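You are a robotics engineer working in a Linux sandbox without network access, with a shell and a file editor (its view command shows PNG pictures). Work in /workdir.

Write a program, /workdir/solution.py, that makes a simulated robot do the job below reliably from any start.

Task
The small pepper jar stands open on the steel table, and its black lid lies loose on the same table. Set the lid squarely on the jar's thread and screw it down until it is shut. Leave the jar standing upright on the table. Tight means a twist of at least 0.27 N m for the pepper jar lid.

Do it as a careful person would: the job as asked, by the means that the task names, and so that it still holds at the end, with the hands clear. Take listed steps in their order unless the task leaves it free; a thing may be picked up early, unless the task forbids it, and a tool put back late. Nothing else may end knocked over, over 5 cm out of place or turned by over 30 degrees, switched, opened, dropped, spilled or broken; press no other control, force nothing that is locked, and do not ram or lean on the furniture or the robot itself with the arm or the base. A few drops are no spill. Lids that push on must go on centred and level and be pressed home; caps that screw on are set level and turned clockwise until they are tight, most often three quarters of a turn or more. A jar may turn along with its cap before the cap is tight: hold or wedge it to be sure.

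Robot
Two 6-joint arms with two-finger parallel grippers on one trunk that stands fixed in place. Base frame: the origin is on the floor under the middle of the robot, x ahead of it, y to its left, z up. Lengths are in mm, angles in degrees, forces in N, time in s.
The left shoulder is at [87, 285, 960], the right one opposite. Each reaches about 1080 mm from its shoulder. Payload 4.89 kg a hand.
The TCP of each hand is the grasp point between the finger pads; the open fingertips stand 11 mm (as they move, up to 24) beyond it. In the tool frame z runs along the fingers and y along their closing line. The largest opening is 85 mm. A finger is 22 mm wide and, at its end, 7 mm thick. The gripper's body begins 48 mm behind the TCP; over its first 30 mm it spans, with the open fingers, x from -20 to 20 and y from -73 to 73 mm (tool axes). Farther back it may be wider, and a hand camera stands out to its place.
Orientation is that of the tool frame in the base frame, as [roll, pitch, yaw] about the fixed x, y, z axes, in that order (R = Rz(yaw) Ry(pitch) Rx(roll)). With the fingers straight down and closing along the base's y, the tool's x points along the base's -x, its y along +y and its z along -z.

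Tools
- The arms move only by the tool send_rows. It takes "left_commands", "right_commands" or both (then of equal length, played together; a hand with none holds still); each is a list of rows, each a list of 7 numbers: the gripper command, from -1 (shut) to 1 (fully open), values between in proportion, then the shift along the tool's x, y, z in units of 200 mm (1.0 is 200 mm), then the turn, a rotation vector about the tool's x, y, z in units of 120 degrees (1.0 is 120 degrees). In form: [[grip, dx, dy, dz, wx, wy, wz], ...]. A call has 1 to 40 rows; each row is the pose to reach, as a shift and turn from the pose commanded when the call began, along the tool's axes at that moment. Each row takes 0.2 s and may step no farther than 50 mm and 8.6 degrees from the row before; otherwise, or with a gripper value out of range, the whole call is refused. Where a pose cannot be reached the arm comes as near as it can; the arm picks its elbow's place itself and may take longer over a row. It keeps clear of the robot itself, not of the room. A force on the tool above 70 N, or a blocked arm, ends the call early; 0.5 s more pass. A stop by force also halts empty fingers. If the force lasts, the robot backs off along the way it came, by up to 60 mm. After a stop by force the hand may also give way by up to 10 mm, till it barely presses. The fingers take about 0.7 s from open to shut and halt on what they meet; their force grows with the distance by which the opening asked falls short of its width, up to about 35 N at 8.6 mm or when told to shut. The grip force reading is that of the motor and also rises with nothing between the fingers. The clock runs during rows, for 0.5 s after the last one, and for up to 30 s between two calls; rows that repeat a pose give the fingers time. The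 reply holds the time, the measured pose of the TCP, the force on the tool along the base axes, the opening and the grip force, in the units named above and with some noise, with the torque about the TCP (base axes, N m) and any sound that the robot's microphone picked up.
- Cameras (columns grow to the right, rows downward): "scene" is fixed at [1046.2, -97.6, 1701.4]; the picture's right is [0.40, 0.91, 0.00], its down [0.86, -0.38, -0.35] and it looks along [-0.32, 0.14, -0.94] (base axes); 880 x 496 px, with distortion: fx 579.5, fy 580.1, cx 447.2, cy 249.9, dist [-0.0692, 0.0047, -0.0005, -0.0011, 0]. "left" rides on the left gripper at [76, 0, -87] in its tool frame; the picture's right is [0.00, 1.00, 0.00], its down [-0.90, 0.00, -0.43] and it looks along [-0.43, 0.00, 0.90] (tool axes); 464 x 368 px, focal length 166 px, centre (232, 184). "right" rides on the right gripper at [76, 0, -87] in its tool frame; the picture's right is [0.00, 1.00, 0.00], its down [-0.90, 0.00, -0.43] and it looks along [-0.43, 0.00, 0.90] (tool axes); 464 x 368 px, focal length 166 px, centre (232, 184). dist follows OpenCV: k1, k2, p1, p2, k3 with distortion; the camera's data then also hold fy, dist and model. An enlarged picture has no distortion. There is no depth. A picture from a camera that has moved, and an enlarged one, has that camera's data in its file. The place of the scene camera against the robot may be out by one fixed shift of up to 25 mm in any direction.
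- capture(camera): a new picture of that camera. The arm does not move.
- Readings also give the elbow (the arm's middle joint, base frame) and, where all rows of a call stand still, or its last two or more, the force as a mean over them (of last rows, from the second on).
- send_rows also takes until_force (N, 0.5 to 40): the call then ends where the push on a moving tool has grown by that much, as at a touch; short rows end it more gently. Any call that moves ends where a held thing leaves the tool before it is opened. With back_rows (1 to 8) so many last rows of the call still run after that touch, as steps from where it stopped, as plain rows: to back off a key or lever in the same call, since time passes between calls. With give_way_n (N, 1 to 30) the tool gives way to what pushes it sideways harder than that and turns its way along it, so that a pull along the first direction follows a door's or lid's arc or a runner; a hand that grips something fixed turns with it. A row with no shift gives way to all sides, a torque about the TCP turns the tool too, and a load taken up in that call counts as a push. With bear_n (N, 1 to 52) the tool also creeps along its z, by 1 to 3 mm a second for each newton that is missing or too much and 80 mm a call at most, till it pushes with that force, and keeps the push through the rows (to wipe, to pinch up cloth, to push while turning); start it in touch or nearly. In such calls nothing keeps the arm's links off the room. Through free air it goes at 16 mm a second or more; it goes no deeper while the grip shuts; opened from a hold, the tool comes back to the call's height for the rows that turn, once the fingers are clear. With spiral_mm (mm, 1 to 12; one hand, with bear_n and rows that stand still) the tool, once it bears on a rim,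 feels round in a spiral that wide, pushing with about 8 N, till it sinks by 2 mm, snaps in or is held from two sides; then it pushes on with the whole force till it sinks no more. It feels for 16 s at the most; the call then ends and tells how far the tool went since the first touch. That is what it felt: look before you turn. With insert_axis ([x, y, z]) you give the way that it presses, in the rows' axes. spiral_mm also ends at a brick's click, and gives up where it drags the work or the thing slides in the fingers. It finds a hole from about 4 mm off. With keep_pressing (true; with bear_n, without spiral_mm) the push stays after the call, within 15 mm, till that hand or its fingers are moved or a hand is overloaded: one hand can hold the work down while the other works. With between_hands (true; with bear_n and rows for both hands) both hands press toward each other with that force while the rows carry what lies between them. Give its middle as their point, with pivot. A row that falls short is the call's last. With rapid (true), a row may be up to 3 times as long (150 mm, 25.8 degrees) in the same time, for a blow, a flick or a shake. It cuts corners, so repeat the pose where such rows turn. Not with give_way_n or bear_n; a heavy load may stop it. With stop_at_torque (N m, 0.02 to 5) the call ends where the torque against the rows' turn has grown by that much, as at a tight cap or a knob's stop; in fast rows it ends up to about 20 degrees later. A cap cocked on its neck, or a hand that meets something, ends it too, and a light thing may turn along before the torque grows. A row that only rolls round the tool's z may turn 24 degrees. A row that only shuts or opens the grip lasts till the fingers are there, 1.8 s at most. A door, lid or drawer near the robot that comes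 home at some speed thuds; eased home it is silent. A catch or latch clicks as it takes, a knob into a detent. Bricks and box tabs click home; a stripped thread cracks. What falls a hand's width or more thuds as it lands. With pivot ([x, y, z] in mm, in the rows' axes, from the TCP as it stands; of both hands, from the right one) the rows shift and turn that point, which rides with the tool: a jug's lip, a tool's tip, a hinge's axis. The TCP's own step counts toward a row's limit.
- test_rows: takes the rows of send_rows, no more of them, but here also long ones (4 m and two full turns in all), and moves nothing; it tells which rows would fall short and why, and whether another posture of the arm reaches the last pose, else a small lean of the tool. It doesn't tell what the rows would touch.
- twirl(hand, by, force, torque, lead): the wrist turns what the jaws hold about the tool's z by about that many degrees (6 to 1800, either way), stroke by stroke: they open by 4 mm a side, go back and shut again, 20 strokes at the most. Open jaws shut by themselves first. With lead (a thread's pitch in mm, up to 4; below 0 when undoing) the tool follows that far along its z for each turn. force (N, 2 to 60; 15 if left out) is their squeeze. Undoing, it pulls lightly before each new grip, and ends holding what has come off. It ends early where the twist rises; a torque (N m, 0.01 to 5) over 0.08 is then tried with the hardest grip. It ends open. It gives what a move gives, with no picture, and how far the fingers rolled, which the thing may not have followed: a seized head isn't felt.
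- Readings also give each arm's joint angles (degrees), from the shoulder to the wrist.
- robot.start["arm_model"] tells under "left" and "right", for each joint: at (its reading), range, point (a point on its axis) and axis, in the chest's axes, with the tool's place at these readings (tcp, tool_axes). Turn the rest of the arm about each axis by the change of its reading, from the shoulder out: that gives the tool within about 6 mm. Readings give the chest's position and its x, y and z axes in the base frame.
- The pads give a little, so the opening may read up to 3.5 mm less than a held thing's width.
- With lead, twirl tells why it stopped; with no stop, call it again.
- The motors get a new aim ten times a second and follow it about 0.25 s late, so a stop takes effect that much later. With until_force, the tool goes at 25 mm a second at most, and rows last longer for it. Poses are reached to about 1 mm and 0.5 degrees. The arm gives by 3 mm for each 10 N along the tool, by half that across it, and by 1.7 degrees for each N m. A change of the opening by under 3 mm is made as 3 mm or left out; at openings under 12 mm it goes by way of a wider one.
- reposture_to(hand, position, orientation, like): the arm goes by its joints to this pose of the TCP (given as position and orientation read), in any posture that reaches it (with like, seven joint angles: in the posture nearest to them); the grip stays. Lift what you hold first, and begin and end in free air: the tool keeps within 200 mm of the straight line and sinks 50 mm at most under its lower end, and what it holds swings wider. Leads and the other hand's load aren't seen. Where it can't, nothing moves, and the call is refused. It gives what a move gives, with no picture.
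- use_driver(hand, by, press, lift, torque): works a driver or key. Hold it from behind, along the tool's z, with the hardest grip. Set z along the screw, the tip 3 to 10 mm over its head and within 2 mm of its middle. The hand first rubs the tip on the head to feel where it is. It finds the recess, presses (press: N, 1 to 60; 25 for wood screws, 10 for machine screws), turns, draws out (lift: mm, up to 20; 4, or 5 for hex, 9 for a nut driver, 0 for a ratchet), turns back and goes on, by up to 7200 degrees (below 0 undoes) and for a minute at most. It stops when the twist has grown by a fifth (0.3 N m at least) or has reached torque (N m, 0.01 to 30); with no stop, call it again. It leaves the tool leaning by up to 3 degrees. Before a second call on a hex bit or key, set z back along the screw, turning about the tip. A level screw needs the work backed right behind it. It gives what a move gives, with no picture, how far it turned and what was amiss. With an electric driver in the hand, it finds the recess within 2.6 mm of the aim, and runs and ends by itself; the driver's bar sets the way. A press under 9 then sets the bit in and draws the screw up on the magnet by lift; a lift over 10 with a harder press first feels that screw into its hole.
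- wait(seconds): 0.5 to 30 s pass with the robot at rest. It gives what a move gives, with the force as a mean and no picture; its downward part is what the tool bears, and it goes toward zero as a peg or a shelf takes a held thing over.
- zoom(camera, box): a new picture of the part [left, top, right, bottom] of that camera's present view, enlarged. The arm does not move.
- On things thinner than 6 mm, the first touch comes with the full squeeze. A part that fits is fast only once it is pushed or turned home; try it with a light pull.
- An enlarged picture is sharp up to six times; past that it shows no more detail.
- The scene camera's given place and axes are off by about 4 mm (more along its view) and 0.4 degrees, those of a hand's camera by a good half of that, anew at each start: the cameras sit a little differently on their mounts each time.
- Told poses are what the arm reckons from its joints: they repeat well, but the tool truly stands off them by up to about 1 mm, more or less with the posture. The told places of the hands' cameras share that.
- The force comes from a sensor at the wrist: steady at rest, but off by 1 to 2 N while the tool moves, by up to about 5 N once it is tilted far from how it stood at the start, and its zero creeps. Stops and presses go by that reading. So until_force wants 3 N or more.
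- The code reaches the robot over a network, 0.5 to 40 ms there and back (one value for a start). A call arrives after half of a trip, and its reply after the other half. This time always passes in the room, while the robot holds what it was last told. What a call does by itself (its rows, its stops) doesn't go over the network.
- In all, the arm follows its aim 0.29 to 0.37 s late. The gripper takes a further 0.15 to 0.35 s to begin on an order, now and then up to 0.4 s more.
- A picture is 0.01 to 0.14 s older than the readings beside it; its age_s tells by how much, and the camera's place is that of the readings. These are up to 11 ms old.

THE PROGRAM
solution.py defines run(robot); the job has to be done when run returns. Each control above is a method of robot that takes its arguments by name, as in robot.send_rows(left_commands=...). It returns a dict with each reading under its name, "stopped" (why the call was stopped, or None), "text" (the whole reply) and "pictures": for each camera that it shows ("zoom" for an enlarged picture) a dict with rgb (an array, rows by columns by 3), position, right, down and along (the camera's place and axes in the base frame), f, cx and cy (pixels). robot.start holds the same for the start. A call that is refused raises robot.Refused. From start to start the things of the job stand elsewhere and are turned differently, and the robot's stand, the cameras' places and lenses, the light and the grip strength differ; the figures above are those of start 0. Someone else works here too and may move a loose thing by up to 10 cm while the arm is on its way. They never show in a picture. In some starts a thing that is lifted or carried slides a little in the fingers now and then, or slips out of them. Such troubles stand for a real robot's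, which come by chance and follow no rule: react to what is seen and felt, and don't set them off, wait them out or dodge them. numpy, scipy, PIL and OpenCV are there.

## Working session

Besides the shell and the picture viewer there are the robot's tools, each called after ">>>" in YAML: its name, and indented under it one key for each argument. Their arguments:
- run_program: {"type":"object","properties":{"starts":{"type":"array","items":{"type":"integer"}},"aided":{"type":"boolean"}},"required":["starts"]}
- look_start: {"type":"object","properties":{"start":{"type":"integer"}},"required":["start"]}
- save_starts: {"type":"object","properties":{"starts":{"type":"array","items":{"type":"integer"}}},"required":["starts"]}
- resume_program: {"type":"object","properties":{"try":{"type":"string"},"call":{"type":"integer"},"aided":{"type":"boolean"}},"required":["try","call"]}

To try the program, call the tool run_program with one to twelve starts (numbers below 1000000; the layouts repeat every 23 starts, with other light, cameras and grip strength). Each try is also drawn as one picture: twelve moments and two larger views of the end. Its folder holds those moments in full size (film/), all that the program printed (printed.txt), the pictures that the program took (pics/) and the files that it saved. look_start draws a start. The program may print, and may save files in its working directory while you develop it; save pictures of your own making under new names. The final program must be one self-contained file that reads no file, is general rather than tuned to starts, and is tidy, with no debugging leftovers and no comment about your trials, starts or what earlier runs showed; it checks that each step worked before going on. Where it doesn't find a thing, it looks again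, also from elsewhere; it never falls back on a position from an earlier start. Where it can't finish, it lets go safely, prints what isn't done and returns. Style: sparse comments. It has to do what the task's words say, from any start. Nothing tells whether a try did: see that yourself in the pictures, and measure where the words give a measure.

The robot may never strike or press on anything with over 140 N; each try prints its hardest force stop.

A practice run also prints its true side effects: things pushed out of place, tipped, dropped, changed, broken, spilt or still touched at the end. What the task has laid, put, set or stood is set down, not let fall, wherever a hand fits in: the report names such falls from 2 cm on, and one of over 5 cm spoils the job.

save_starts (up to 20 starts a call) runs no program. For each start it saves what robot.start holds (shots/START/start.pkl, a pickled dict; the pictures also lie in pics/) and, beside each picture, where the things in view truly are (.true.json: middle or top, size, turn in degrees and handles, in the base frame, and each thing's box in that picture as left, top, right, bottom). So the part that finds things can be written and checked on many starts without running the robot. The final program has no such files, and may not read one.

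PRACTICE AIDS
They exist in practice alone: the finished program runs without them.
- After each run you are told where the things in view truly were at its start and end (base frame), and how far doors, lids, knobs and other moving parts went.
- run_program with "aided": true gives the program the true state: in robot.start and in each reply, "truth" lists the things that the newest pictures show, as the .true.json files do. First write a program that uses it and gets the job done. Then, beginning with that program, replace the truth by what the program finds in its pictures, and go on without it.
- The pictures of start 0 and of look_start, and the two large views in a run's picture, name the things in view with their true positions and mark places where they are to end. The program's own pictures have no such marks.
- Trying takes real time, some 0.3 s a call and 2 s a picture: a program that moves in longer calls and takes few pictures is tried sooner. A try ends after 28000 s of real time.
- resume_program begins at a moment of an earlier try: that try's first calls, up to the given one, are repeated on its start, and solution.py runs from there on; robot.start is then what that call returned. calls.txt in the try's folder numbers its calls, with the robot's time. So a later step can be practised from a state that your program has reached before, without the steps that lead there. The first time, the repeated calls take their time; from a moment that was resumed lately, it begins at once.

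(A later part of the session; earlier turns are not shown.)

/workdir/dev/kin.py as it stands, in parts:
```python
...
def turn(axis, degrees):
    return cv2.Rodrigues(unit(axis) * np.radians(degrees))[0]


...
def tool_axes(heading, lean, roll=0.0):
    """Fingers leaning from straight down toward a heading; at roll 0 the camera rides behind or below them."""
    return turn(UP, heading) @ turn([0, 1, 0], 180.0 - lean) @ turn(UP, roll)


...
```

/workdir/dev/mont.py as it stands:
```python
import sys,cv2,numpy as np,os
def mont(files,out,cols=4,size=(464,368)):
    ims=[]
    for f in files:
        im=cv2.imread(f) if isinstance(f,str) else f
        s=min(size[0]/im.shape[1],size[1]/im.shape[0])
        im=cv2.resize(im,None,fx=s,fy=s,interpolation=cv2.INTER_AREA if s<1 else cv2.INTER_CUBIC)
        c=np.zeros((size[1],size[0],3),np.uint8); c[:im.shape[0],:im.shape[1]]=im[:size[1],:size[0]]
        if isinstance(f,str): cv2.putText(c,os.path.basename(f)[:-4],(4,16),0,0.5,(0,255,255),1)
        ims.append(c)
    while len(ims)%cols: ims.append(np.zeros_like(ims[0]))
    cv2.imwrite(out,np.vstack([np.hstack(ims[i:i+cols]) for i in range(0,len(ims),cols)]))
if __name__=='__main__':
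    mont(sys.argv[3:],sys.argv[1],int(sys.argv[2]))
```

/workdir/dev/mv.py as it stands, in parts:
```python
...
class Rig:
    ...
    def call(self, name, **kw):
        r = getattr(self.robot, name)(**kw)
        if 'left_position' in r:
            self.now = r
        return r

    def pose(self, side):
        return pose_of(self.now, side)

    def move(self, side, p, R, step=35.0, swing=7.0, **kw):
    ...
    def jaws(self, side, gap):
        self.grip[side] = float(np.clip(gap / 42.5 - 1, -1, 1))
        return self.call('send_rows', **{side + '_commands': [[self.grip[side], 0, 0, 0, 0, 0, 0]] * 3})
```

```bash
cd /workdir; grep -v "^\[{" runs/004_start4/printed.txt | grep -v "joints allow.*]\"]$" | cut -c1-330 | head -40; ls runs/004_start4/pics/*.png; python3 dev/mont.py dev/a.png 4 $(ls runs/004_start4/pics/*.png | tail -n 12)
```

```text
repost 4.8 None [679.4, 137.0, 899.4] [178.7, -85.8, 1.2] F [-0.6, 1.2, 1.6] T [-0.04, 0.13, -0.15] gap 85.2 0.1
      [('pepper jar', [887.0, 137.0, 777.0], 0, -126.0), ('pepper jar lid', [950.0, -120.0, 728.0], 0, 0.0)]
at jar 8.2 None [883.6, 136.6, 772.4] [-174.0, -86.1, -6.2] F [-0.9, 1.1, 0.9] T [-0.06, 0.04, -0.12] gap 85.2 0.0
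      [('pepper jar', [887.0, 137.0, 777.0], 0, -126.0), ('pepper jar lid', [950.0, -120.0, 728.0], 0, 0.0)]
grip 10.0 None [883.5, 136.7, 772.4] [-175.1, -86.0, -5.1] F [-1.3, 1.3, 1.5] T [-0.08, 0.11, -0.16] gap 51.2 38.1
      [('pepper jar', [887.0, 136.0, 777.0], 0, -126.0), ('pepper jar lid', [950.0, -120.0, 728.0], 0, 0.0)]
lift 11.0 None [884.3, 136.9, 777.4] [177.9, -86.0, 2.4] F [-0.4, 1.8, -0.4] T [-0.08, 0.09, -0.24] gap 51.2 38.0
      [('pepper jar', [888.0, 136.0, 782.0], 0, -126.0), ('pepper jar lid', [950.0, -120.0, 728.0], 0, 0.0)]
carried 14.1 None [826.9, -18.4, 777.9] [178.7, -85.9, -23.9] F [0.5, 0.3, -0.3] T [0.06, 0.12, -0.06] gap 51.2 37.6
      [('pepper jar', [830.0, -21.0, 782.0], 0, -151.0), ('pepper jar lid', [950.0, -120.0, 728.0], 0, 0.0)]
down 16.8 stopped in row 8 (left hand): the force on the tool changed by as much as was asked; the commanded pose now lies on the row's line, as far along as the tool got [827.6, -18.7, 772.1] [178.3, -86.0, -23.4] F [0.0, 1.2, 2.3] T [0.04, 0.12, -0.15] gap 51.2 38.1
      ["left joints allow a turn about the tool's z of: [170.0, -170.0]", "stopped in row 8 (left hand): the force on the tool changed by as much as was asked; the commanded pose now lies on the row's line, as far along as the tool got"]
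      [('pepper jar', [831.0, -21.0, 777.0], 0, -151.0), ('pepper jar lid', [950.0, -120.0, 728.0], 0, 0.0)]
at lid 24.1 None [942.4, -122.1, 746.0] [-179.8, 19.7, -165.4] F [-1.1, 0.4, -0.3] T [-0.03, -0.17, -0.05] gap 66.5 0.1
      [('pepper jar', [831.0, -21.0, 777.0], 0, -151.0), ('pepper jar lid', [950.0, -120.0, 728.0], 0, 0.0)]
grip 26.6 None [942.5, -122.2, 746.1] [-179.8, 19.7, -165.4] F [-1.0, 0.3, -0.7] T [-0.02, -0.19, -0.05] gap 43.5 39.5
      [('pepper jar', [831.0, -21.0, 777.0], 0, -151.0), ('pepper jar lid', [950.0, -120.0, 728.0], 0, 0.0)]
carried 29.6 None [853.5, -192.3, 757.3] [-179.9, 20.0, -164.4] F [-0.4, 0.3, -0.9] T [-0.01, -0.11, -0.03] gap 43.5 38.7
      [('pepper jar', [831.0, -21.0, 777.0], 0, -151.0), ('pepper jar lid', [861.0, -190.0, 739.0], 0, 1.0)]
down 32.4 stopped in row 10 (right hand): the force on the tool changed by as much as was asked; the commanded pose now lies on the row's line, as far along as the tool got [852.4, -192.1, 746.2] [-179.8, 20.0, -164.9] F [-0.5, 0.0, -0.3] T [0.02, -0.12, 0.0] gap 43.5 38.3
      ["right joints allow a turn about the tool's z of: [180.0, -160.0]", "stopped in row 10 (right hand): the force on the tool changed by as much as was asked; the commanded pose now lies on the row's line, as far along as the tool got"]
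      [('pepper jar', [831.0, -21.0, 777.0], 0, -151.0), ('pepper jar lid', [860.0, -190.0, 728.0], 0, 0.0)]
touch table 42.5 stopped in row 15 (right hand): the force on the tool changed by as much as was asked; the commanded pose now lies on the row's line, as far along as the tool got [859.8, -190.4, 740.8] [-180.0, -0.2, -165.0] F [0.2, 0.0, 0.4] T [0.0, 0.01, 0.02] gap 51.7 0.0
      ["right joints allow a turn about the tool's z of: [180.0, -160.0]", "stopped in row 15 (right hand): the force on the tool changed by as much as was asked; the commanded pose now lies on the row's line, as far along as the tool got"]
      [('pepper jar', [831.0, -21.0, 777.0], 0, -151.0), ('pepper jar lid', [860.0, -190.0, 728.0], 0, 0.0)]
grip 45.1 None [859.9, -190.5, 744.7] [-180.0, -0.1, -165.0] F [-0.2, 0.0, -0.2] T [0.03, -0.05, -0.02] gap 43.5 38.6
      [('pepper jar', [831.0, -21.0, 777.0], 0, -151.0), ('pepper jar lid', [860.0, -190.0, 728.0], 0, 0.0)]
over 49.2 None [831.0, -21.1, 864.8] [-179.8, 0.5, -165.0] F [0.2, 0.0, 0.0] T [0.0, 0.02, 0.0] gap 43.5 39.0
      [('pepper jar', [831.0, -21.0, 777.0], 0, -151.0), ('pepper jar lid', [831.0, -21.0, 848.0], 1, 0.0)]
seat 53.8 stopped in row 20 (right hand): the force on the tool changed by as much as was asked; the commanded pose now lies on the row's line, as far along as the tool got [830.5, -20.8, 849.1] [-180.0, -0.1, -165.0] F [0.6, -0.1, 0.2] T [0.0, 0.06, 0.03] gap 43.5 38.5
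      ["right joints allow a turn about the tool's z of: [170.0, -170.0]", "stopped in row 20 (right hand): the force on the tool changed by as much as was asked; the commanded pose now lies on the row's line, as far along as the tool got"]
      [('pepper jar', [831.0, -21.0, 777.0], 0, -151.0), ('pepper jar lid', [831.0, -21.0, 832.0], 0, 0.0)]
twirl 81.4 the twist at the wrist rose to the torque asked for [831.5, -21.0, 846.9] [-179.8, -0.2, 164.5] F [-0.1, -0.1, -0.3] T [-0.01, -0.02, 0.0] gap 65.3 0.0
      ['fingers rolled: 250.0', 'strokes: 4', 'stopped: the twist at the wrist rose to the torque asked for']
      [('pepper jar', [830.0, -20.0, 777.0], 0, -160.0), ('pepper jar lid', [831.0, -21.0, 829.0], 0, 87.0)]
 81.4 the twist at the wrist rose to the torque asked for [827.6, -18.5, 772.0] [179.0, -86.0, -24.2] F [0.6, 0.9, 0.7] T [0.05, 0.06, -0.07] gap 50.0 34.1
      ['fingers rolled: 250.0', 'strokes: 4', 'stopped: the twist at the wrist rose to the torque asked for']
      [('pepper jar', [830.0, -20.0, 777.0], 0, -160.0), ('pepper jar lid', [831.0, -21.0, 829.0], 0, 87.0)]
runs/004_start4/pics/000_left.png
runs/004_start4/pics/000_right.png
runs/004_start4/pics/000_scene.png
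runs/004_start4/pics/006_left.png
runs/004_start4/pics/011_left.png
runs/004_start4/pics/019_right.png
runs/004_start4/pics/027_right.png
runs/004_start4/pics/035_right.png
runs/004_start4/pics/036_zoom.png
runs/004_start4/pics/038_left.png
runs/004_start4/pics/042_left.png
runs/004_start4/pics/043_zoom.png
runs/004_start4/pics/044_right.png
runs/004_start4/pics/045_zoom.png
runs/004_start4/pics/048_zoom.png
runs/004_start4/pics/051_zoom.png
runs/004_start4/pics/052_zoom.png
```

View /workdir/dev/a.png

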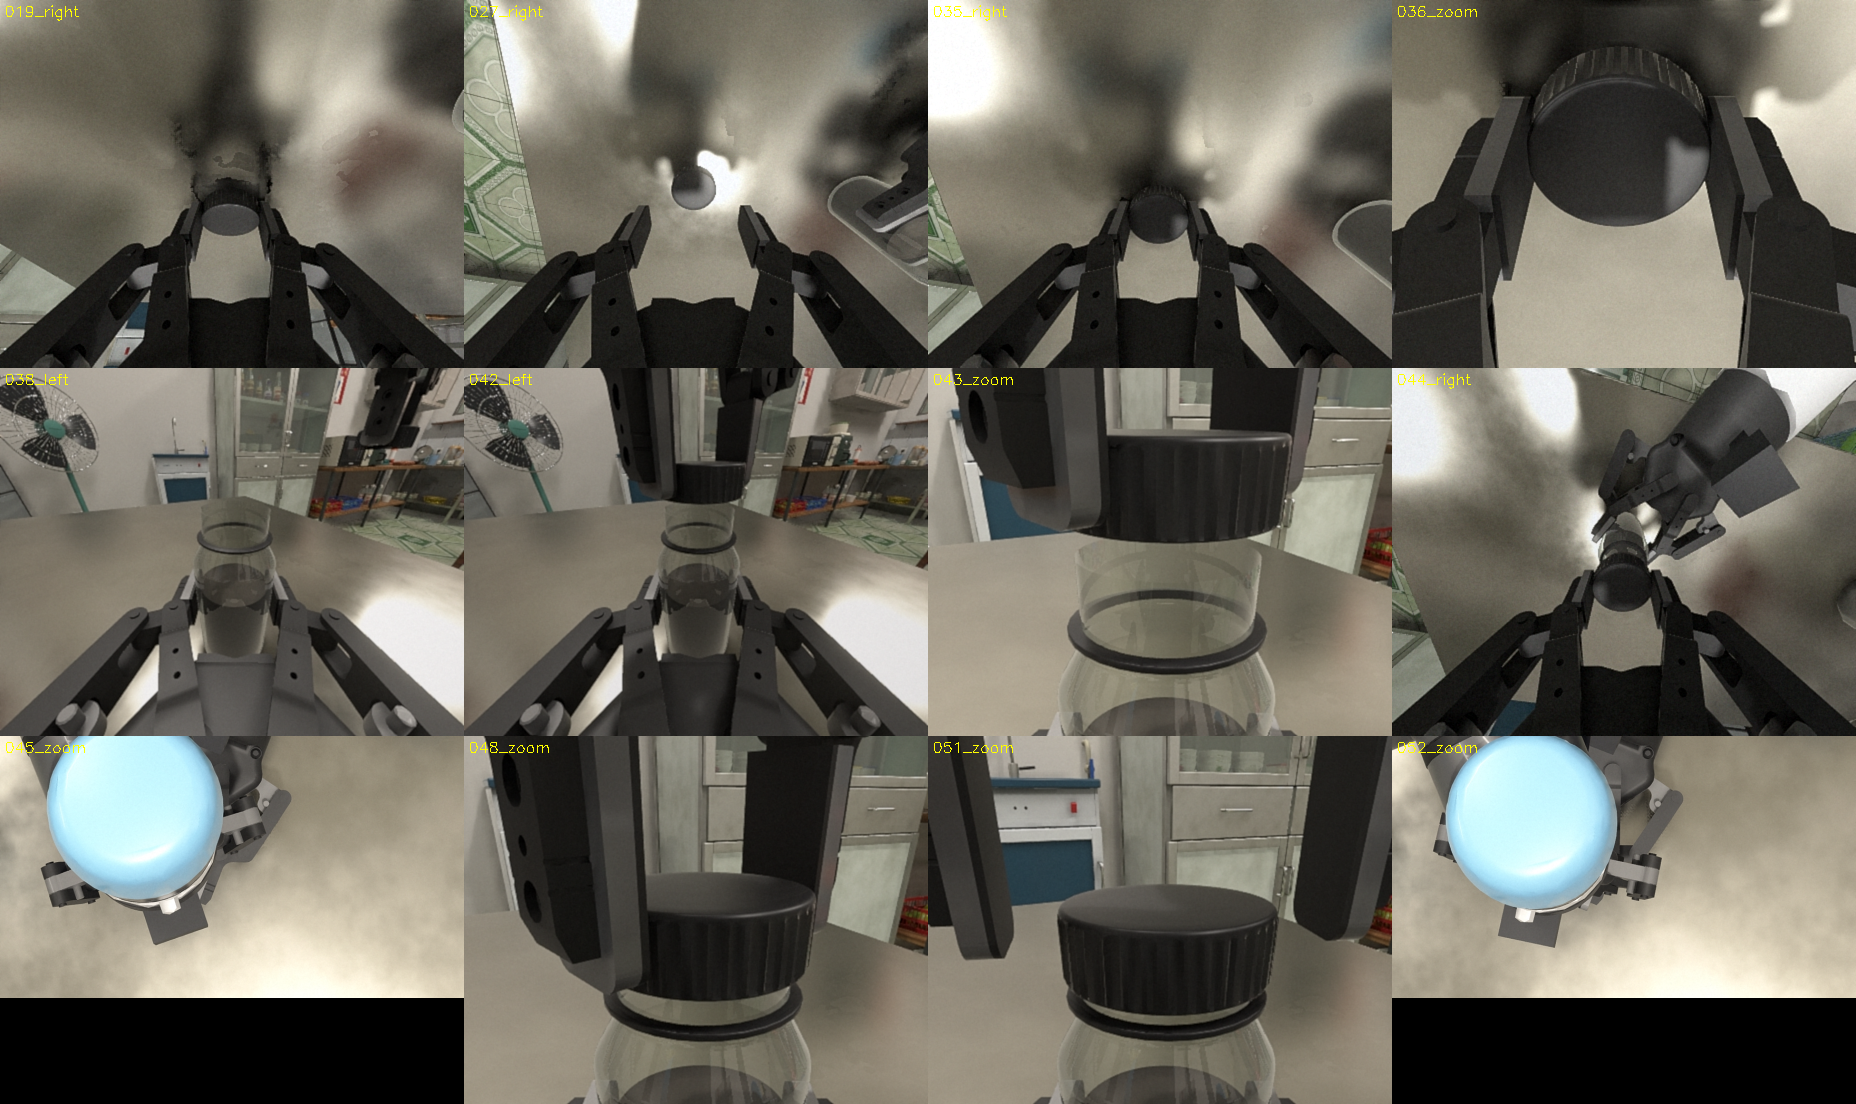

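```bash
cd /workdir; sed -n 28,45p runs/004_start4/calls.txt; cat > dev/e3.py <<'EOF'

def run(robot):
    rig = Rig(robot)
    rig.grip = dict(left=-1.0, right=-1.0)
    r = robot.start
    def show(tag, r):
        t = {x['name']: x for x in r['truth']}
        j, l = t['pepper jar'], t['pepper jar lid']
        print(tag, r['time'], r['stopped'], 'z', r['right_position'][2], 'q6', r['right_joint angles'][6], 'F', r['right_ft_force'], 'T', r['right_torque'], 'LT', r['left_torque'], 'gaps', r['right_finger_gap'], r['left_finger_gap'], 'jar', j['yaw'], j['centre'], 'lid', l['yaw'], l['foot_top_z'], l['tilt'], [x for x in r['text'].split('\n') if 'sound' in x or 'heard' in x])
    r = rig.call('wait', seconds=0.5); show('start', r)
    print(r['text'])
    def roll(deg, n, g=-1.0, dz=0.0, **kw):
        rows = [[g, 0, 0, dz * k / n / 200, 0, 0, deg * k / n / 120] for k in range(1, n + 1)]
        rows += [rows[-1]] * 2
        return rig.call('send_rows', right_commands=rows, **kw)
    rig.jaws('right', 54)
    r = roll(-140, 8, g=rig.grip['right']); show('back', r)
    r = rig.jaws('right', 0); show('grip', r)
    for k in range(5):
        r = roll(45, 5, dz=0.5); show('turn', r)
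    for k in range(22):
        r = roll(3, 1, dz=0.03); show('turn', r)
    r = rig.jaws('right', 54); show('open', r)
EOF
cat dev/kin.py dev/mv.py dev/e3.py > solution.py
```

```text
28 45.1 s capture
29 45.1 s zoom
30 46.8 s send_rows
31 46.8 s capture
32 48.4 s send_rows
33 49.2 s send_rows
34 49.2 s capture
35 49.2 s zoom
36 49.3 s capture
37 49.3 s zoom
38 53.8 s send_rows
39 53.8 s zoom
40 81.4 s twirl
41 81.4 s zoom
42 81.4 s zoom
```

>>> resume_program:
  try: "004_start4"
  call: 38
  aided: true

```text
start 4: the program ran to its end; ended at 101 s after 32 calls; force stops 0; side effects: pepper jar is still touched; picture: runs/005_start4/film.png
truly, at the start (base frame, mm): pepper jar middle [887.0, 137.0, 777.0], turned -126.0 degrees; rice wine bottle middle [832.0, 417.0, 870.0], turned 0.0 degrees; pepper jar lid middle [950.0, -120.0, 728.0], turned 0.0 degrees
truly, at the end (base frame, mm): pepper jar middle [830.0, -20.0, 777.0], turned -167.0 degrees; pepper jar lid middle [831.0, -20.0, 829.0], turned 75.0 degrees; rice wine bottle middle [832.0, 417.0, 870.0], turned 0.0 degrees
.2 51.2 jar -152.0 [831.0, -21.0, 777.0] lid 109.0 [822.0, 837.0] 0 []
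turn 84.0 None z 845.9 q6 118.0 F [-1.3, 0.0, -0.3] T [0.03, 0.02, 0.3] LT [0.07, 0.2, -0.38] gaps 43.2 51.2 jar -152.0 [831.0, -21.0, 777.0] lid 106.0 [822.0, 837.0] 0 []
turn 85.2 None z 845.8 q6 121.2 F [-0.3, 0.2, -0.4] T [-0.01, 0.06, 0.35] LT [0.07, 0.12, -0.39] gaps 43.2 51.2 jar -152.0 [831.0, -21.0, 777.0] lid 103.0 [822.0, 837.0] 0 []
turn 86.4 None z 845.8 q6 123.7 F [-1.1, -0.3, 0.0] T [0.05, 0.03, 0.41] LT [0.02, 0.08, -0.41] gaps 43.2 51.2 jar -152.0 [831.0, -21.0, 777.0] lid 100.0 [822.0, 837.0] 0 []
turn 87.7 None z 845.8 q6 126.9 F [-1.5, -0.3, -0.2] T [-0.01, 0.13, 0.47] LT [0.01, 0.06, -0.5] gaps 43.2 51.2 jar -152.0 [831.0, -21.0, 777.0] lid 97.0 [822.0, 837.0] 0 []
turn 88.9 None z 845.8 q6 129.5 F [-0.9, -0.1, -0.1] T [-0.01, 0.03, 0.52] LT [0.03, 0.1, -0.53] gaps 43.2 51.2 jar -152.0 [831.0, -21.0, 777.0] lid 95.0 [822.0, 837.0] 0 []
turn 90.1 None z 845.8 q6 132.6 F [-1.2, -0.2, -0.2] T [-0.03, 0.06, 0.51] LT [0.02, 0.15, -0.51] gaps 43.2 51.2 jar -152.0 [831.0, -21.0, 777.0] lid 92.0 [822.0, 837.0] 0 []
turn 91.3 None z 845.8 q6 135.7 F [-2.1, -0.3, 0.1] T [0.03, 0.11, 0.55] LT [0.04, 0.11, -0.61] gaps 43.2 51.2 jar -153.0 [831.0, -21.0, 777.0] lid 88.0 [822.0, 837.0] 0 []
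turn 92.5 None z 846.3 q6 139.1 F [-1.2, 0.0, -0.3] T [0.04, 0.02, 0.3] LT [0.05, 0.08, -0.38] gaps 43.2 50.3 jar -157.0 [831.0, -21.0, 778.0] lid 85.0 [822.0, 838.0] 0 []
turn 93.7 None z 845.9 q6 141.8 F [0.3, -0.4, -0.4] T [0.02, 0.12, 0.35] LT [0.04, -0.03, -0.47] gaps 43.2 50.0 jar -159.0 [831.0, -21.0, 777.0] lid 82.0 [822.0, 837.0] 0 []
turn 95.0 None z 846.1 q6 144.3 F [0.4, -0.7, -0.5] T [0.0, -0.02, 0.75] LT [0.03, 0.04, -0.81] gaps 43.2 50.0 jar -161.0 [832.0, -21.0, 777.0] lid 80.0 [822.0, 837.0] 0 []
turn 96.2 None z 845.9 q6 146.7 F [-0.3, 0.1, 0.0] T [0.02, 0.01, 1.08] LT [0.07, 0.14, -1.14] gaps 43.2 50.0 jar -164.0 [831.0, -21.0, 777.0] lid 78.0 [822.0, 837.0] 0 []
turn 97.4 None z 845.9 q6 149.5 F [-0.6, -0.4, 0.1] T [0.1, -0.01, 1.18] LT [0.06, 0.15, -1.21] gaps 42.8 50.3 jar -165.0 [831.0, -21.0, 777.0] lid 76.0 [822.0, 837.0] 0 []
turn 98.6 None z 845.9 q6 152.5 F [-1.1, 0.1, -0.1] T [0.09, 0.06, 1.07] LT [0.05, 0.11, -1.1] gaps 42.8 50.8 jar -168.0 [831.0, -21.0, 777.0] lid 73.0 [822.0, 837.0] 0 []
open 101.1 None z 846.2 q6 154.5 F [-0.2, -0.1, -0.1] T [0.01, -0.03, 0.02] LT [0.09, 0.17, -0.07] gaps 54.1 50.8 jar -167.0 [830.0, -20.0, 777.0] lid 75.0 [822.0, 837.0] 0 []
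```

```bash
cd /workdir; cut -c1-220 runs/005_start4/printed.txt | grep -E "^(start|back|grip|turn)" | head -20; grep -E "mean" runs/005_start4/printed.txt | head
```

```text
start 54.8 None z 849.3 q6 3.4 F [-1.8, 0.0, 0.0] T [0.02, 0.06, 0.02] LT [0.04, 0.15, -0.01] gaps 43.5 51.2 jar -151.0 [831.0, -21.0, 777.0] lid 0.0 [825.0, 840.0] 0 []
back 59.0 None z 849.6 q6 -136.3 F [-0.1, 0.0, -0.2] T [0.01, -0.04, 0.02] LT [0.04, 0.06, -0.01] gaps 53.6 51.2 jar -151.0 [831.0, -21.0, 777.0] lid 0.0 [825.0, 840.0] 0 []
grip 60.9 None z 848.6 q6 -136.3 F [-0.3, 0.0, -0.3] T [-0.01, -0.09, 0.01] LT [0.07, 0.13, 0.0] gaps 43.2 51.2 jar -151.0 [831.0, -21.0, 777.0] lid 0.0 [825.0, 840.0] 0 []
turn 62.9 None z 848.1 q6 -91.4 F [-0.3, -0.2, -0.1] T [0.01, -0.02, 0.03] LT [0.05, 0.07, -0.05] gaps 43.2 51.2 jar -151.0 [831.0, -21.0, 777.0] lid -44.0 [824.0, 839.0] 0 []
turn 64.9 None z 847.8 q6 -46.3 F [-2.5, 0.7, -0.3] T [0.0, 0.05, 0.01] LT [0.1, 0.25, -0.03] gaps 43.2 51.2 jar -151.0 [831.0, -21.0, 777.0] lid -89.0 [824.0, 839.0] 0 []
turn 66.9 None z 847.2 q6 -1.3 F [-1.1, 0.0, -0.1] T [0.01, 0.06, 0.04] LT [0.08, 0.14, -0.07] gaps 43.2 51.2 jar -151.0 [831.0, -21.0, 777.0] lid -135.0 [823.0, 838.0] 0 []
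turn 68.9 None z 846.7 q6 43.8 F [-2.1, 0.9, -0.4] T [0.06, 0.11, 0.02] LT [0.09, 0.1, -0.05] gaps 43.2 51.2 jar -151.0 [831.0, -21.0, 777.0] lid -180.0 [823.0, 838.0] 0 []
turn 71.0 None z 846.0 q6 88.6 F [-0.5, 0.3, -0.2] T [0.02, 0.05, 0.01] LT [0.04, 0.04, -0.12] gaps 43.2 51.2 jar -151.0 [831.0, -21.0, 777.0] lid 136.0 [822.0, 837.0] 0 []
turn 72.2 None z 846.0 q6 91.6 F [0.2, 0.1, -0.4] T [0.0, 0.17, 0.01] LT [0.04, -0.18, -0.15] gaps 43.2 51.2 jar -151.0 [831.0, -21.0, 777.0] lid 133.0 [822.0, 837.0] 0 []
turn 73.4 None z 846.0 q6 94.4 F [-2.1, 0.2, 0.1] T [0.02, 0.07, 0.05] LT [0.07, 0.18, -0.22] gaps 43.2 51.2 jar -151.0 [831.0, -21.0, 777.0] lid 130.0 [822.0, 837.0] 0 []
turn 74.6 None z 845.9 q6 97.7 F [0.0, 0.0, -0.2] T [-0.01, 0.21, 0.03] LT [0.12, -0.1, -0.17] gaps 43.2 51.2 jar -151.0 [831.0, -21.0, 777.0] lid 127.0 [822.0, 837.0] 0 []
turn 75.8 None z 845.9 q6 100.3 F [-2.1, 0.4, -0.2] T [0.02, 0.07, 0.04] LT [0.08, 0.18, -0.14] gaps 43.2 51.2 jar -151.0 [831.0, -21.0, 777.0] lid 124.0 [822.0, 837.0] 0 []
turn 77.0 None z 845.9 q6 103.6 F [-1.4, 0.5, -0.2] T [0.05, -0.02, -0.01] LT [0.1, 0.16, -0.04] gaps 43.2 51.2 jar -151.0 [831.0, -21.0, 777.0] lid 121.0 [822.0, 837.0] 0 []
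turn 78.3 None z 845.8 q6 106.7 F [0.0, 0.3, -0.3] T [-0.01, 0.03, 0.06] LT [0.08, 0.13, -0.12] gaps 43.2 51.2 jar -152.0 [831.0, -21.0, 777.0] lid 118.0 [822.0, 837.0] 0 []
turn 79.5 None z 845.9 q6 109.3 F [-1.8, 0.1, -0.1] T [0.04, 0.05, 0.14] LT [0.07, 0.2, -0.2] gaps 43.2 51.2 jar -152.0 [831.0, -21.0, 777.0] lid 115.0 [822.0, 837.0] 0 []
turn 81.6 None z 845.9 q6 112.4 F [-1.0, 0.0, -0.4] T [0.04, 0.16, 0.18] LT [0.1, 0.08, -0.25] gaps 43.2 51.2 jar -152.0 [831.0, -21.0, 777.0] lid 112.0 [822.0, 837.0] 0 []
turn 82.8 None z 845.9 q6 115.0 F [-2.4, -0.1, -0.7] T [0.03, 0.09, 0.23] LT [0.08, 0.2, -0.28] gaps 43.2 51.2 jar -152.0 [831.0, -21.0, 777.0] lid 109.0 [822.0, 837.0] 0 []
turn 84.0 None z 845.9 q6 118.0 F [-1.3, 0.0, -0.3] T [0.03, 0.02, 0.3] LT [0.07, 0.2, -0.38] gaps 43.2 51.2 jar -152.0 [831.0, -21.0, 777.0] lid 106.0 [822.0, 837.0] 0 []
turn 85.2 None z 845.8 q6 121.2 F [-0.3, 0.2, -0.4] T [-0.01, 0.06, 0.35] LT [0.07, 0.12, -0.39] gaps 43.2 51.2 jar -152.0 [831.0, -21.0, 777.0] lid 103.0 [822.0, 837.0] 0 []
turn 86.4 None z 845.8 q6 123.7 F [-1.1, -0.3, 0.0] T [0.05, 0.03, 0.41] LT [0.02, 0.08, -0.41] gaps 43.2 51.2 jar -152.0 [831.0, -21.0, 777.0] lid 100.0 [822.0, 837.0] 0 []
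left_mean force: [0.37, 0.43, 1.46]
right_mean force: [-1.02, -0.08, 0.31]
```

```bash
cd /workdir; cat > dev/e4.py <<'EOF'

def run(robot):
    rig = Rig(robot)
    rig.grip = dict(left=-1.0, right=-1.0)
    def show(tag, r):
        t = {x['name']: x for x in r['truth']}
        j, l = t['pepper jar'], t['pepper jar lid']
        print(tag, str(r['stopped'])[:20], r['right_position'], 'F', r['right_ft_force'], 'T', r['right_torque'], 'gap', r['right_finger_gap'], 'jar', j['centre'], j['tilt'], 'lid', l['centre'], l['tilt'], [x for x in r['text'].split('\n') if 'sound' in x or 'heard' in x])
    p0, R0 = rig.pose('right')
    R0 = tool_axes(15, 0)
    for off, tilt in [((1, 0), 0), ((2, 0), 0), ((0, 2), 0), ((3, 0), 0), ((0, -3), 0), ((4, 0), 0), ((0, 5), 0), ((0, 0), 3), ((0, 0), 6), ((0, 0), 10)]:
        R = turn([1, 0, 0], tilt) @ R0
        p = p0 + [*off, -3] + 24 * (R0[:, 2] - R[:, 2])
        r = rig.move('right', p, R)
        r = rig.move('right', p + [0, 0, -18], R, step=1, until_force=5); show(f'{off} {tilt}', r)
        r = rig.call('send_rows', right_commands=[[-1, 0, 0, 0, 0, 0, 0]] * 8, bear_n=8); show('    bear', r)
        r = rig.move('right', p, R, step=4); show('    up', r)
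EOF
cat dev/kin.py dev/mv.py dev/e4.py > solution.py
```

```text
(no output)
```

>>> resume_program:
  try: "004_start4"
  call: 33
  aided: true

```text
start 4: the program ran to its end; ended at 115 s after 40 calls; force stops 0; side effects: pepper jar is still touched; pepper jar/cap is still touched; picture: runs/006_start4/film.png
truly, at the start (base frame, mm): pepper jar middle [887.0, 137.0, 777.0], turned -126.0 degrees; rice wine bottle middle [832.0, 417.0, 870.0], turned 0.0 degrees; pepper jar lid middle [950.0, -120.0, 728.0], turned 0.0 degrees
truly, at the end (base frame, mm): pepper jar middle [831.0, -21.0, 777.0], turned -152.0 degrees; pepper jar lid middle [832.0, -22.0, 840.0], turned 1.0 degrees; rice wine bottle middle [832.0, 417.0, 870.0], turned 0.0 degrees
57.6] F [-1.6, -1.1, 7.2] T [0.06, -0.01, 0.04] gap 43.5 jar [831.0, -20.0, 777.0] 0 lid [832.0, -24.0, 841.0] 0 []
    up None [830.8, -24.1, 857.7] F [0.3, 0.1, 0.5] T [0.0, -0.01, 0.01] gap 43.5 jar [830.0, -21.0, 777.0] 0 lid [831.0, -24.0, 841.0] 0 []
(4, 0) 0 stopped in row 9 (ri [834.7, -20.9, 857.8] F [0.1, -0.3, 0.4] T [0.04, -0.01, 0.0] gap 43.5 jar [831.0, -21.0, 777.0] 0 lid [835.0, -21.0, 841.0] 0 []
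    bear None [834.7, -21.2, 857.7] F [-1.1, -0.2, 8.5] T [0.02, 0.09, -0.01] gap 43.5 jar [831.0, -21.0, 777.0] 0 lid [835.0, -21.0, 841.0] 0 []
    up None [834.8, -21.2, 857.6] F [0.2, -0.6, 2.2] T [0.04, 0.01, 0.01] gap 43.5 jar [831.0, -21.0, 777.0] 0 lid [835.0, -21.0, 841.0] 1 []
(0, 5) 0 stopped in row 6 (ri [831.3, -16.8, 857.7] F [0.3, -0.3, 0.0] T [0.04, 0.0, 0.01] gap 43.5 jar [831.0, -21.0, 777.0] 0 lid [831.0, -17.0, 841.0] 0 []
    bear None [831.5, -16.7, 857.6] F [-1.1, -0.7, 8.6] T [-0.05, 0.07, 0.01] gap 43.5 jar [831.0, -21.0, 777.0] 0 lid [832.0, -17.0, 841.0] 1 []
    up None [830.9, -16.1, 857.9] F [0.9, -0.5, 2.5] T [-0.04, -0.05, 0.0] gap 43.5 jar [831.0, -21.0, 777.0] 0 lid [831.0, -16.0, 841.0] 1 []
(0, 0) 3 stopped in row 16 (r [831.1, -22.1, 850.1] F [-0.2, 0.1, 0.5] T [0.01, -0.01, 0.02] gap 43.5 jar [831.0, -21.0, 777.0] 0 lid [831.0, -21.0, 833.0] 3 []
    bear None [831.7, -22.6, 849.7] F [0.2, -1.8, 7.0] T [-0.43, -0.08, -0.01] gap 43.5 jar [831.0, -21.0, 777.0] 2 lid [832.0, -22.0, 833.0] 2 []
    up None [830.2, -22.5, 857.4] F [1.2, -1.3, -0.8] T [-0.01, -0.02, -0.01] gap 43.5 jar [830.0, -20.0, 777.0] 1 lid [830.0, -21.0, 840.0] 3 []
(0, 0) 6 stopped in row 7 (ri [831.4, -23.3, 859.6] F [0.1, -0.1, 0.8] T [0.01, 0.07, 0.01] gap 43.5 jar [831.0, -21.0, 777.0] 2 lid [832.0, -21.0, 843.0] 5 []
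    bear None [831.6, -23.6, 852.8] F [0.2, -0.2, -1.1] T [0.06, 0.0, 0.0] gap 43.5 jar [831.0, -21.0, 777.0] 1 lid [832.0, -21.0, 836.0] 5 []
    up None [830.5, -23.1, 863.4] F [0.4, -0.3, -0.2] T [0.05, 0.05, -0.01] gap 43.5 jar [831.0, -21.0, 777.0] 2 lid [831.0, -21.0, 847.0] 5 []
(0, 0) 10 stopped in row 15 (r [830.9, -25.6, 852.0] F [0.4, 0.4, 0.9] T [-0.03, 0.04, 0.02] gap 43.5 jar [831.0, -21.0, 777.0] 2 lid [831.0, -22.0, 835.0] 9 []
    bear None [831.4, -25.3, 851.6] F [-1.3, -0.3, 9.2] T [-0.13, 0.08, 0.0] gap 43.5 jar [831.0, -21.0, 777.0] 2 lid [832.0, -22.0, 835.0] 9 []
    up None [831.3, -25.7, 857.3] F [0.2, 0.2, -0.5] T [0.0, 0.01, 0.0] gap 43.5 jar [831.0, -21.0, 777.0] 2 lid [832.0, -22.0, 840.0] 9 []
```

```bash
cd /workdir; cut -c1-220 runs/006_start4/printed.txt | head -14
```

```text
(1, 0) 0 stopped in row 8 (ri [832.4, -21.1, 857.7] F [0.2, -0.1, 0.5] T [0.02, -0.01, 0.01] gap 43.5 jar [831.0, -21.0, 777.0] 0 lid [832.0, -21.0, 841.0] 0 []
    bear None [832.4, -21.0, 857.5] F [-0.6, -1.1, 7.1] T [0.08, 0.14, 0.02] gap 43.5 jar [831.0, -21.0, 777.0] 0 lid [832.0, -21.0, 841.0] 0 []
    up None [831.2, -20.9, 857.2] F [-0.1, -0.2, 0.3] T [0.03, -0.03, 0.0] gap 43.5 jar [831.0, -21.0, 777.0] 0 lid [831.0, -21.0, 840.0] 0 []
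(2, 0) 0 stopped in row 9 (ri [833.3, -21.7, 857.6] F [0.2, -0.5, 0.3] T [0.05, -0.01, -0.02] gap 43.5 jar [831.0, -21.0, 777.0] 0 lid [834.0, -21.0, 841.0] 0 []
    bear None [833.3, -21.5, 857.4] F [-0.5, -0.7, 7.3] T [0.04, 0.13, 0.01] gap 43.5 jar [831.0, -21.0, 777.0] 0 lid [834.0, -21.0, 841.0] 0 []
    up None [833.3, -21.6, 857.7] F [0.2, 0.0, 0.9] T [-0.03, -0.01, 0.0] gap 43.5 jar [831.0, -21.0, 777.0] 0 lid [834.0, -21.0, 841.0] 0 []
(0, 2) 0 stopped in row 9 (ri [830.6, -18.5, 857.7] F [0.2, 0.2, 0.0] T [-0.02, 0.01, 0.01] gap 43.5 jar [831.0, -21.0, 777.0] 0 lid [831.0, -18.0, 841.0] 0 []
    bear None [831.0, -18.5, 857.5] F [-1.0, 0.1, 6.9] T [-0.16, 0.06, -0.02] gap 43.5 jar [831.0, -21.0, 777.0] 0 lid [831.0, -18.0, 841.0] 0 []
    up None [831.0, -19.6, 858.0] F [0.2, 0.4, 0.2] T [-0.04, 0.02, 0.02] gap 43.5 jar [831.0, -21.0, 777.0] 0 lid [831.0, -19.0, 841.0] 0 []
(3, 0) 0 stopped in row 9 (ri [833.7, -21.2, 857.5] F [0.1, 0.0, 0.5] T [-0.01, -0.01, 0.01] gap 43.5 jar [831.0, -21.0, 777.0] 0 lid [834.0, -21.0, 841.0] 0 []
    bear None [833.9, -21.0, 857.4] F [-0.8, -0.4, 8.8] T [-0.07, 0.15, 0.01] gap 43.5 jar [831.0, -21.0, 777.0] 0 lid [834.0, -21.0, 841.0] 0 []
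    up None [833.8, -21.0, 857.6] F [-0.3, -0.2, 0.4] T [0.02, -0.04, 0.0] gap 43.5 jar [831.0, -21.0, 777.0] 0 lid [834.0, -21.0, 841.0] 0 []
(0, -3) 0 stopped in row 9 (ri [831.7, -24.6, 857.7] F [-0.1, -0.1, 0.6] T [-0.03, -0.03, 0.01] gap 43.5 jar [831.0, -21.0, 777.0] 0 lid [832.0, -24.0, 841.0] 0 []
    bear None [832.1, -24.3, 857.6] F [-1.6, -1.1, 7.2] T [0.06, -0.01, 0.04] gap 43.5 jar [831.0, -20.0, 777.0] 0 lid [832.0, -24.0, 841.0] 0 []
```

```bash
cd /workdir
python3 -c "
import pickle,json,numpy as np,cv2,sys
sys.path.insert(0,'dev')
from kin import *
for i in range(0,40,3):
    s=pickle.load(open(f'shots/{i}/start.pkl','rb'))
    for c in ['left','right']:
        p=s['pictures'][c]; R=Rotation.from_euler('xyz',s[c+'_orientation'],degrees=True).as_matrix()
        print(i,c,p['rgb'].shape,p['f'],p['cx'],p['cy'],p.get('dist'),(R.T@(p['position']-s[c+'_position'])).round(1),(R.T@p['along']).round(3),p['rgb'].mean((0,1)).round())
ims=[]
for i in [0,1,3,4,8,9,10,12,13,14,16,17,18,19,29,32]:
    s=pickle.load(open(f'shots/{i}/start.pkl','rb')); p=s['pictures']['scene']
    X,Y=np.meshgrid(np.arange(1400,450,-3.),np.arange(900,-500,-3.),indexing='ij')
    P=np.stack([X,Y,0*X+720],-1).reshape(-1,3)-p['position']
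    C=P@np.array([p['right'],p['down'],p['along']]).T
    K=np.array([[p['f'],0,p['cx']],[0,p.get('fy',p['f']),p['cy']],[0,0,1]])
    uv=cv2.projectPoints(C,np.zeros(3),np.zeros(3),K,np.array(p.get('dist',np.zeros(5))))[0].reshape(*X.shape,2).astype('f4')
    im=cv2.remap(p['rgb'][:,:,::-1].copy(),uv,None,cv2.INTER_LINEAR)
    for x in range(500,1400,100): cv2.putText(im,'-%d'%x,(440-20,int((1400-x)/3)+3),0,0.35,(0,0,255))
    for y in range(-400,900,200): cv2.putText(im,'|%d'%y,(int((900-y)/3),10),0,0.35,(0,0,255))
    cv2.putText(im,str(i),(5,40),0,1,(0,255,255),2); ims.append(im)
from mont import mont
mont(ims,'dev/a.png',4,(467,317))
"
```

```text
0 left (368, 464, 3) 166.2 232.0 184.0 None [ 75.8  -0.9 -87.2] [-0.429 -0.     0.903] [104. 108.  97.]
0 right (368, 464, 3) 166.2 232.0 184.0 None [ 75.3  -0.6 -88.1] [-0.43   0.     0.903] [100. 103.  87.]
3 left (368, 464, 3) 166.2 232.0 184.0 None [ 76.    0.4 -87.1] [-0.43   0.001  0.903] [110. 114. 102.]
3 right (368, 464, 3) 166.2 232.0 184.0 None [ 76.5  -0.3 -87.9] [-0.431  0.001  0.902] [109. 117. 105.]
6 left (368, 464, 3) 166.2 232.0 184.0 None [ 76.    0.7 -87. ] [-0.431 -0.001  0.902] [104. 104.  91.]
6 right (368, 464, 3) 166.2 232.0 184.0 None [ 76.3  -0.1 -87.9] [-0.43   0.     0.903] [114. 119. 106.]
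9 left (368, 464, 3) 166.2 232.0 184.0 None [ 76.    0.9 -87. ] [-0.43  -0.001  0.903] [97. 96. 83.]
9 right (368, 464, 3) 166.2 232.0 184.0 None [ 76.3  -0.2 -87.8] [-0.43  -0.001  0.903] [94. 98. 84.]
12 left (368, 464, 3) 166.2 232.0 184.0 None [ 75.8   1.  -87. ] [-0.43  -0.     0.903] [116. 119. 105.]
12 right (368, 464, 3) 166.2 232.0 184.0 None [ 76.6   0.5 -88. ] [-0.43   0.001  0.903] [119. 126. 106.]
15 left (368, 464, 3) 166.2 232.0 184.0 None [ 75.3   0.2 -87. ] [-0.431 -0.     0.902] [107. 114. 103.]
15 right (368, 464, 3) 166.2 232.0 184.0 None [ 76.2   0.3 -87.6] [-0.431  0.001  0.902] [79. 82. 73.]
18 left (368, 464, 3) 166.2 232.0 184.0 None [ 75.9  -0.9 -86.9] [-0.429 -0.001  0.903] [101. 101.  93.]
18 right (368, 464, 3) 166.2 232.0 184.0 None [ 75.1  -0.3 -88.2] [-0.429 -0.001  0.904] [120. 125. 115.]
21 left (368, 464, 3) 166.2 232.0 184.0 None [ 76.5  -0.5 -86.8] [-0.432 -0.002  0.902] [120. 119. 106.]
21 right (368, 464, 3) 166.2 232.0 184.0 None [ 75.5  -0.6 -87.9] [-0.431 -0.001  0.902] [104. 105.  89.]
24 left (368, 464, 3) 166.2 232.0 184.0 None [ 76.    0.7 -87.5] [-0.429  0.     0.903] [100. 106.  96.]
24 right (368, 464, 3) 166.2 232.0 184.0 None [ 76.3  -0.3 -88.1] [-0.428 -0.     0.904] [126. 132. 115.]
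27 left (368, 464, 3) 166.2 232.0 184.0 None [ 76.    0.5 -87.2] [-0.431  0.001  0.902] [109. 113. 101.]
27 right (368, 464, 3) 166.2 232.0 184.0 None [ 76.3  -0.2 -88. ] [-0.431  0.001  0.902] [84. 94. 84.]
30 left (368, 464, 3) 166.2 232.0 184.0 None [ 76.1   0.6 -86.9] [-0.43   0.001  0.903] [ 98. 102.  91.]
30 right (368, 464, 3) 166.2 232.0 184.0 None [ 76.4  -0.3 -88. ] [-0.43   0.002  0.903] [95. 99. 85.]
33 left (368, 464, 3) 166.2 232.0 184.0 None [ 76.1  -0.5 -87.2] [-0.43   0.001  0.903] [118. 121. 109.]
33 right (368, 464, 3) 166.2 232.0 184.0 None [ 75.2  -0.5 -87.9] [-0.431 -0.     0.902] [125. 126. 114.]
36 left (368, 464, 3) 166.2 232.0 184.0 None [ 75.5  -0.4 -86.9] [-0.43  -0.     0.903] [121. 124. 114.]
36 right (368, 464, 3) 166.2 232.0 184.0 None [ 74.8   0.3 -87.8] [-0.429 -0.     0.903] [ 97. 106.  95.]
39 left (368, 464, 3) 166.2 232.0 184.0 None [ 75.6   0.4 -87.2] [-0.432  0.001  0.902] [ 96. 102.  90.]
39 right (368, 464, 3) 166.2 232.0 184.0 None [ 76.    0.5 -87.7] [-0.432  0.001  0.902] [ 93. 101.  88.]
```

View /workdir/dev/a.png

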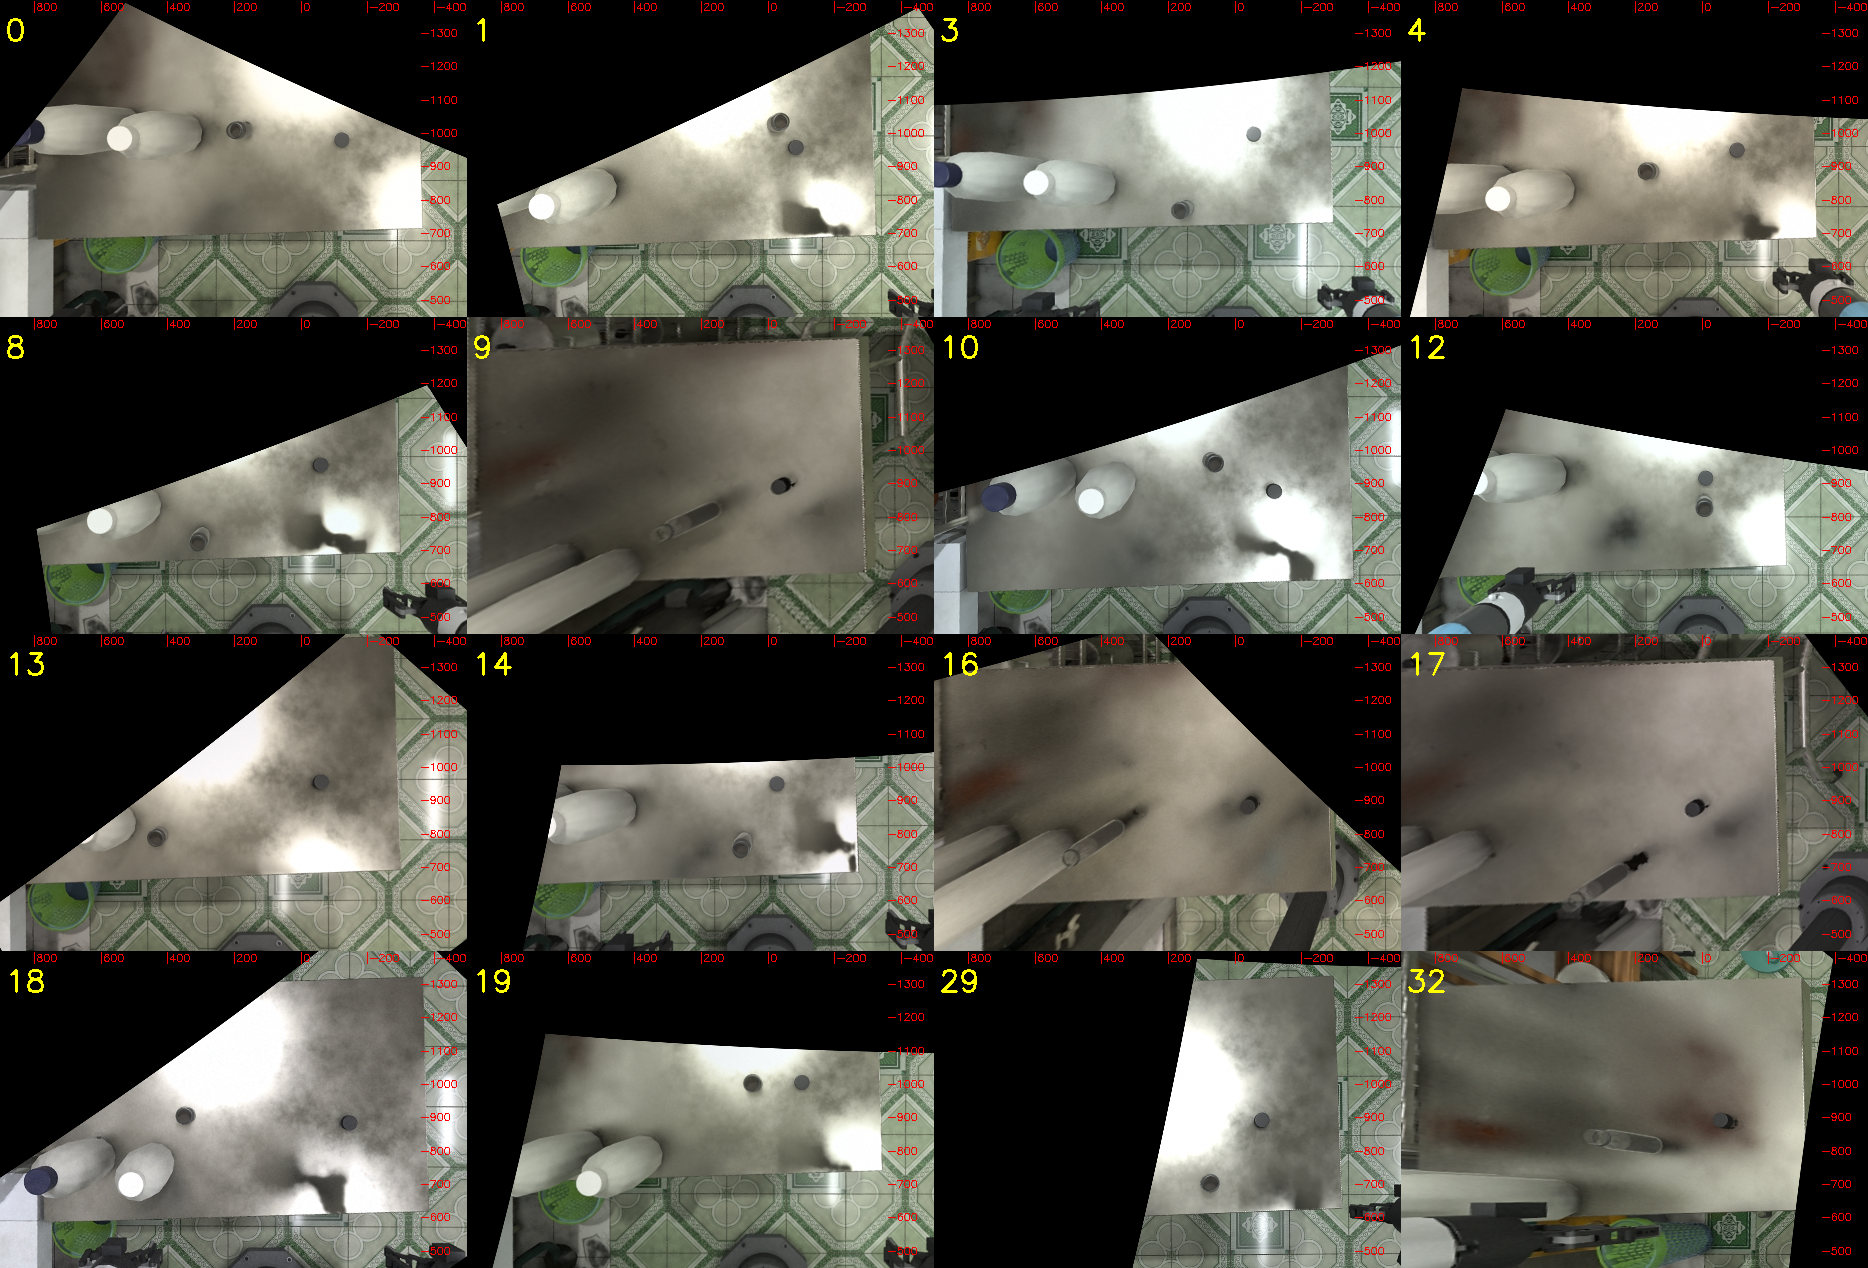

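```bash
cd /workdir; cat > dev/e5.py <<'EOF'

def run(robot):
    import pickle
    rig = Rig(robot)
    out = []
    truth = {}
    for stand in ([('left', [520, 170, 1170], 0), ('right', [560, -230, 1150], 15)], [('left', [450, 330, 1140], -20), ('right', [560, -60, 1090], 10)]):
        for side, p, h in stand:
            rig.move(side, p, tool_axes(h, 35))
        for side, p, h in stand:
            pics = []
            for box in ([0, 24, 232, 208], [232, 24, 464, 208]):
                r = rig.call('zoom', camera=side, box=box)
                pics.append(r['pictures']['zoom'])
                for t in r['truth']: truth[(t['name'], t['size'][2])] = t
            out.append((side, pics))
    pickle.dump((out, truth), open('survey.pkl', 'wb'))
EOF
cat dev/kin.py dev/mv.py dev/e5.py > solution.py
```

```text
(no output)
```

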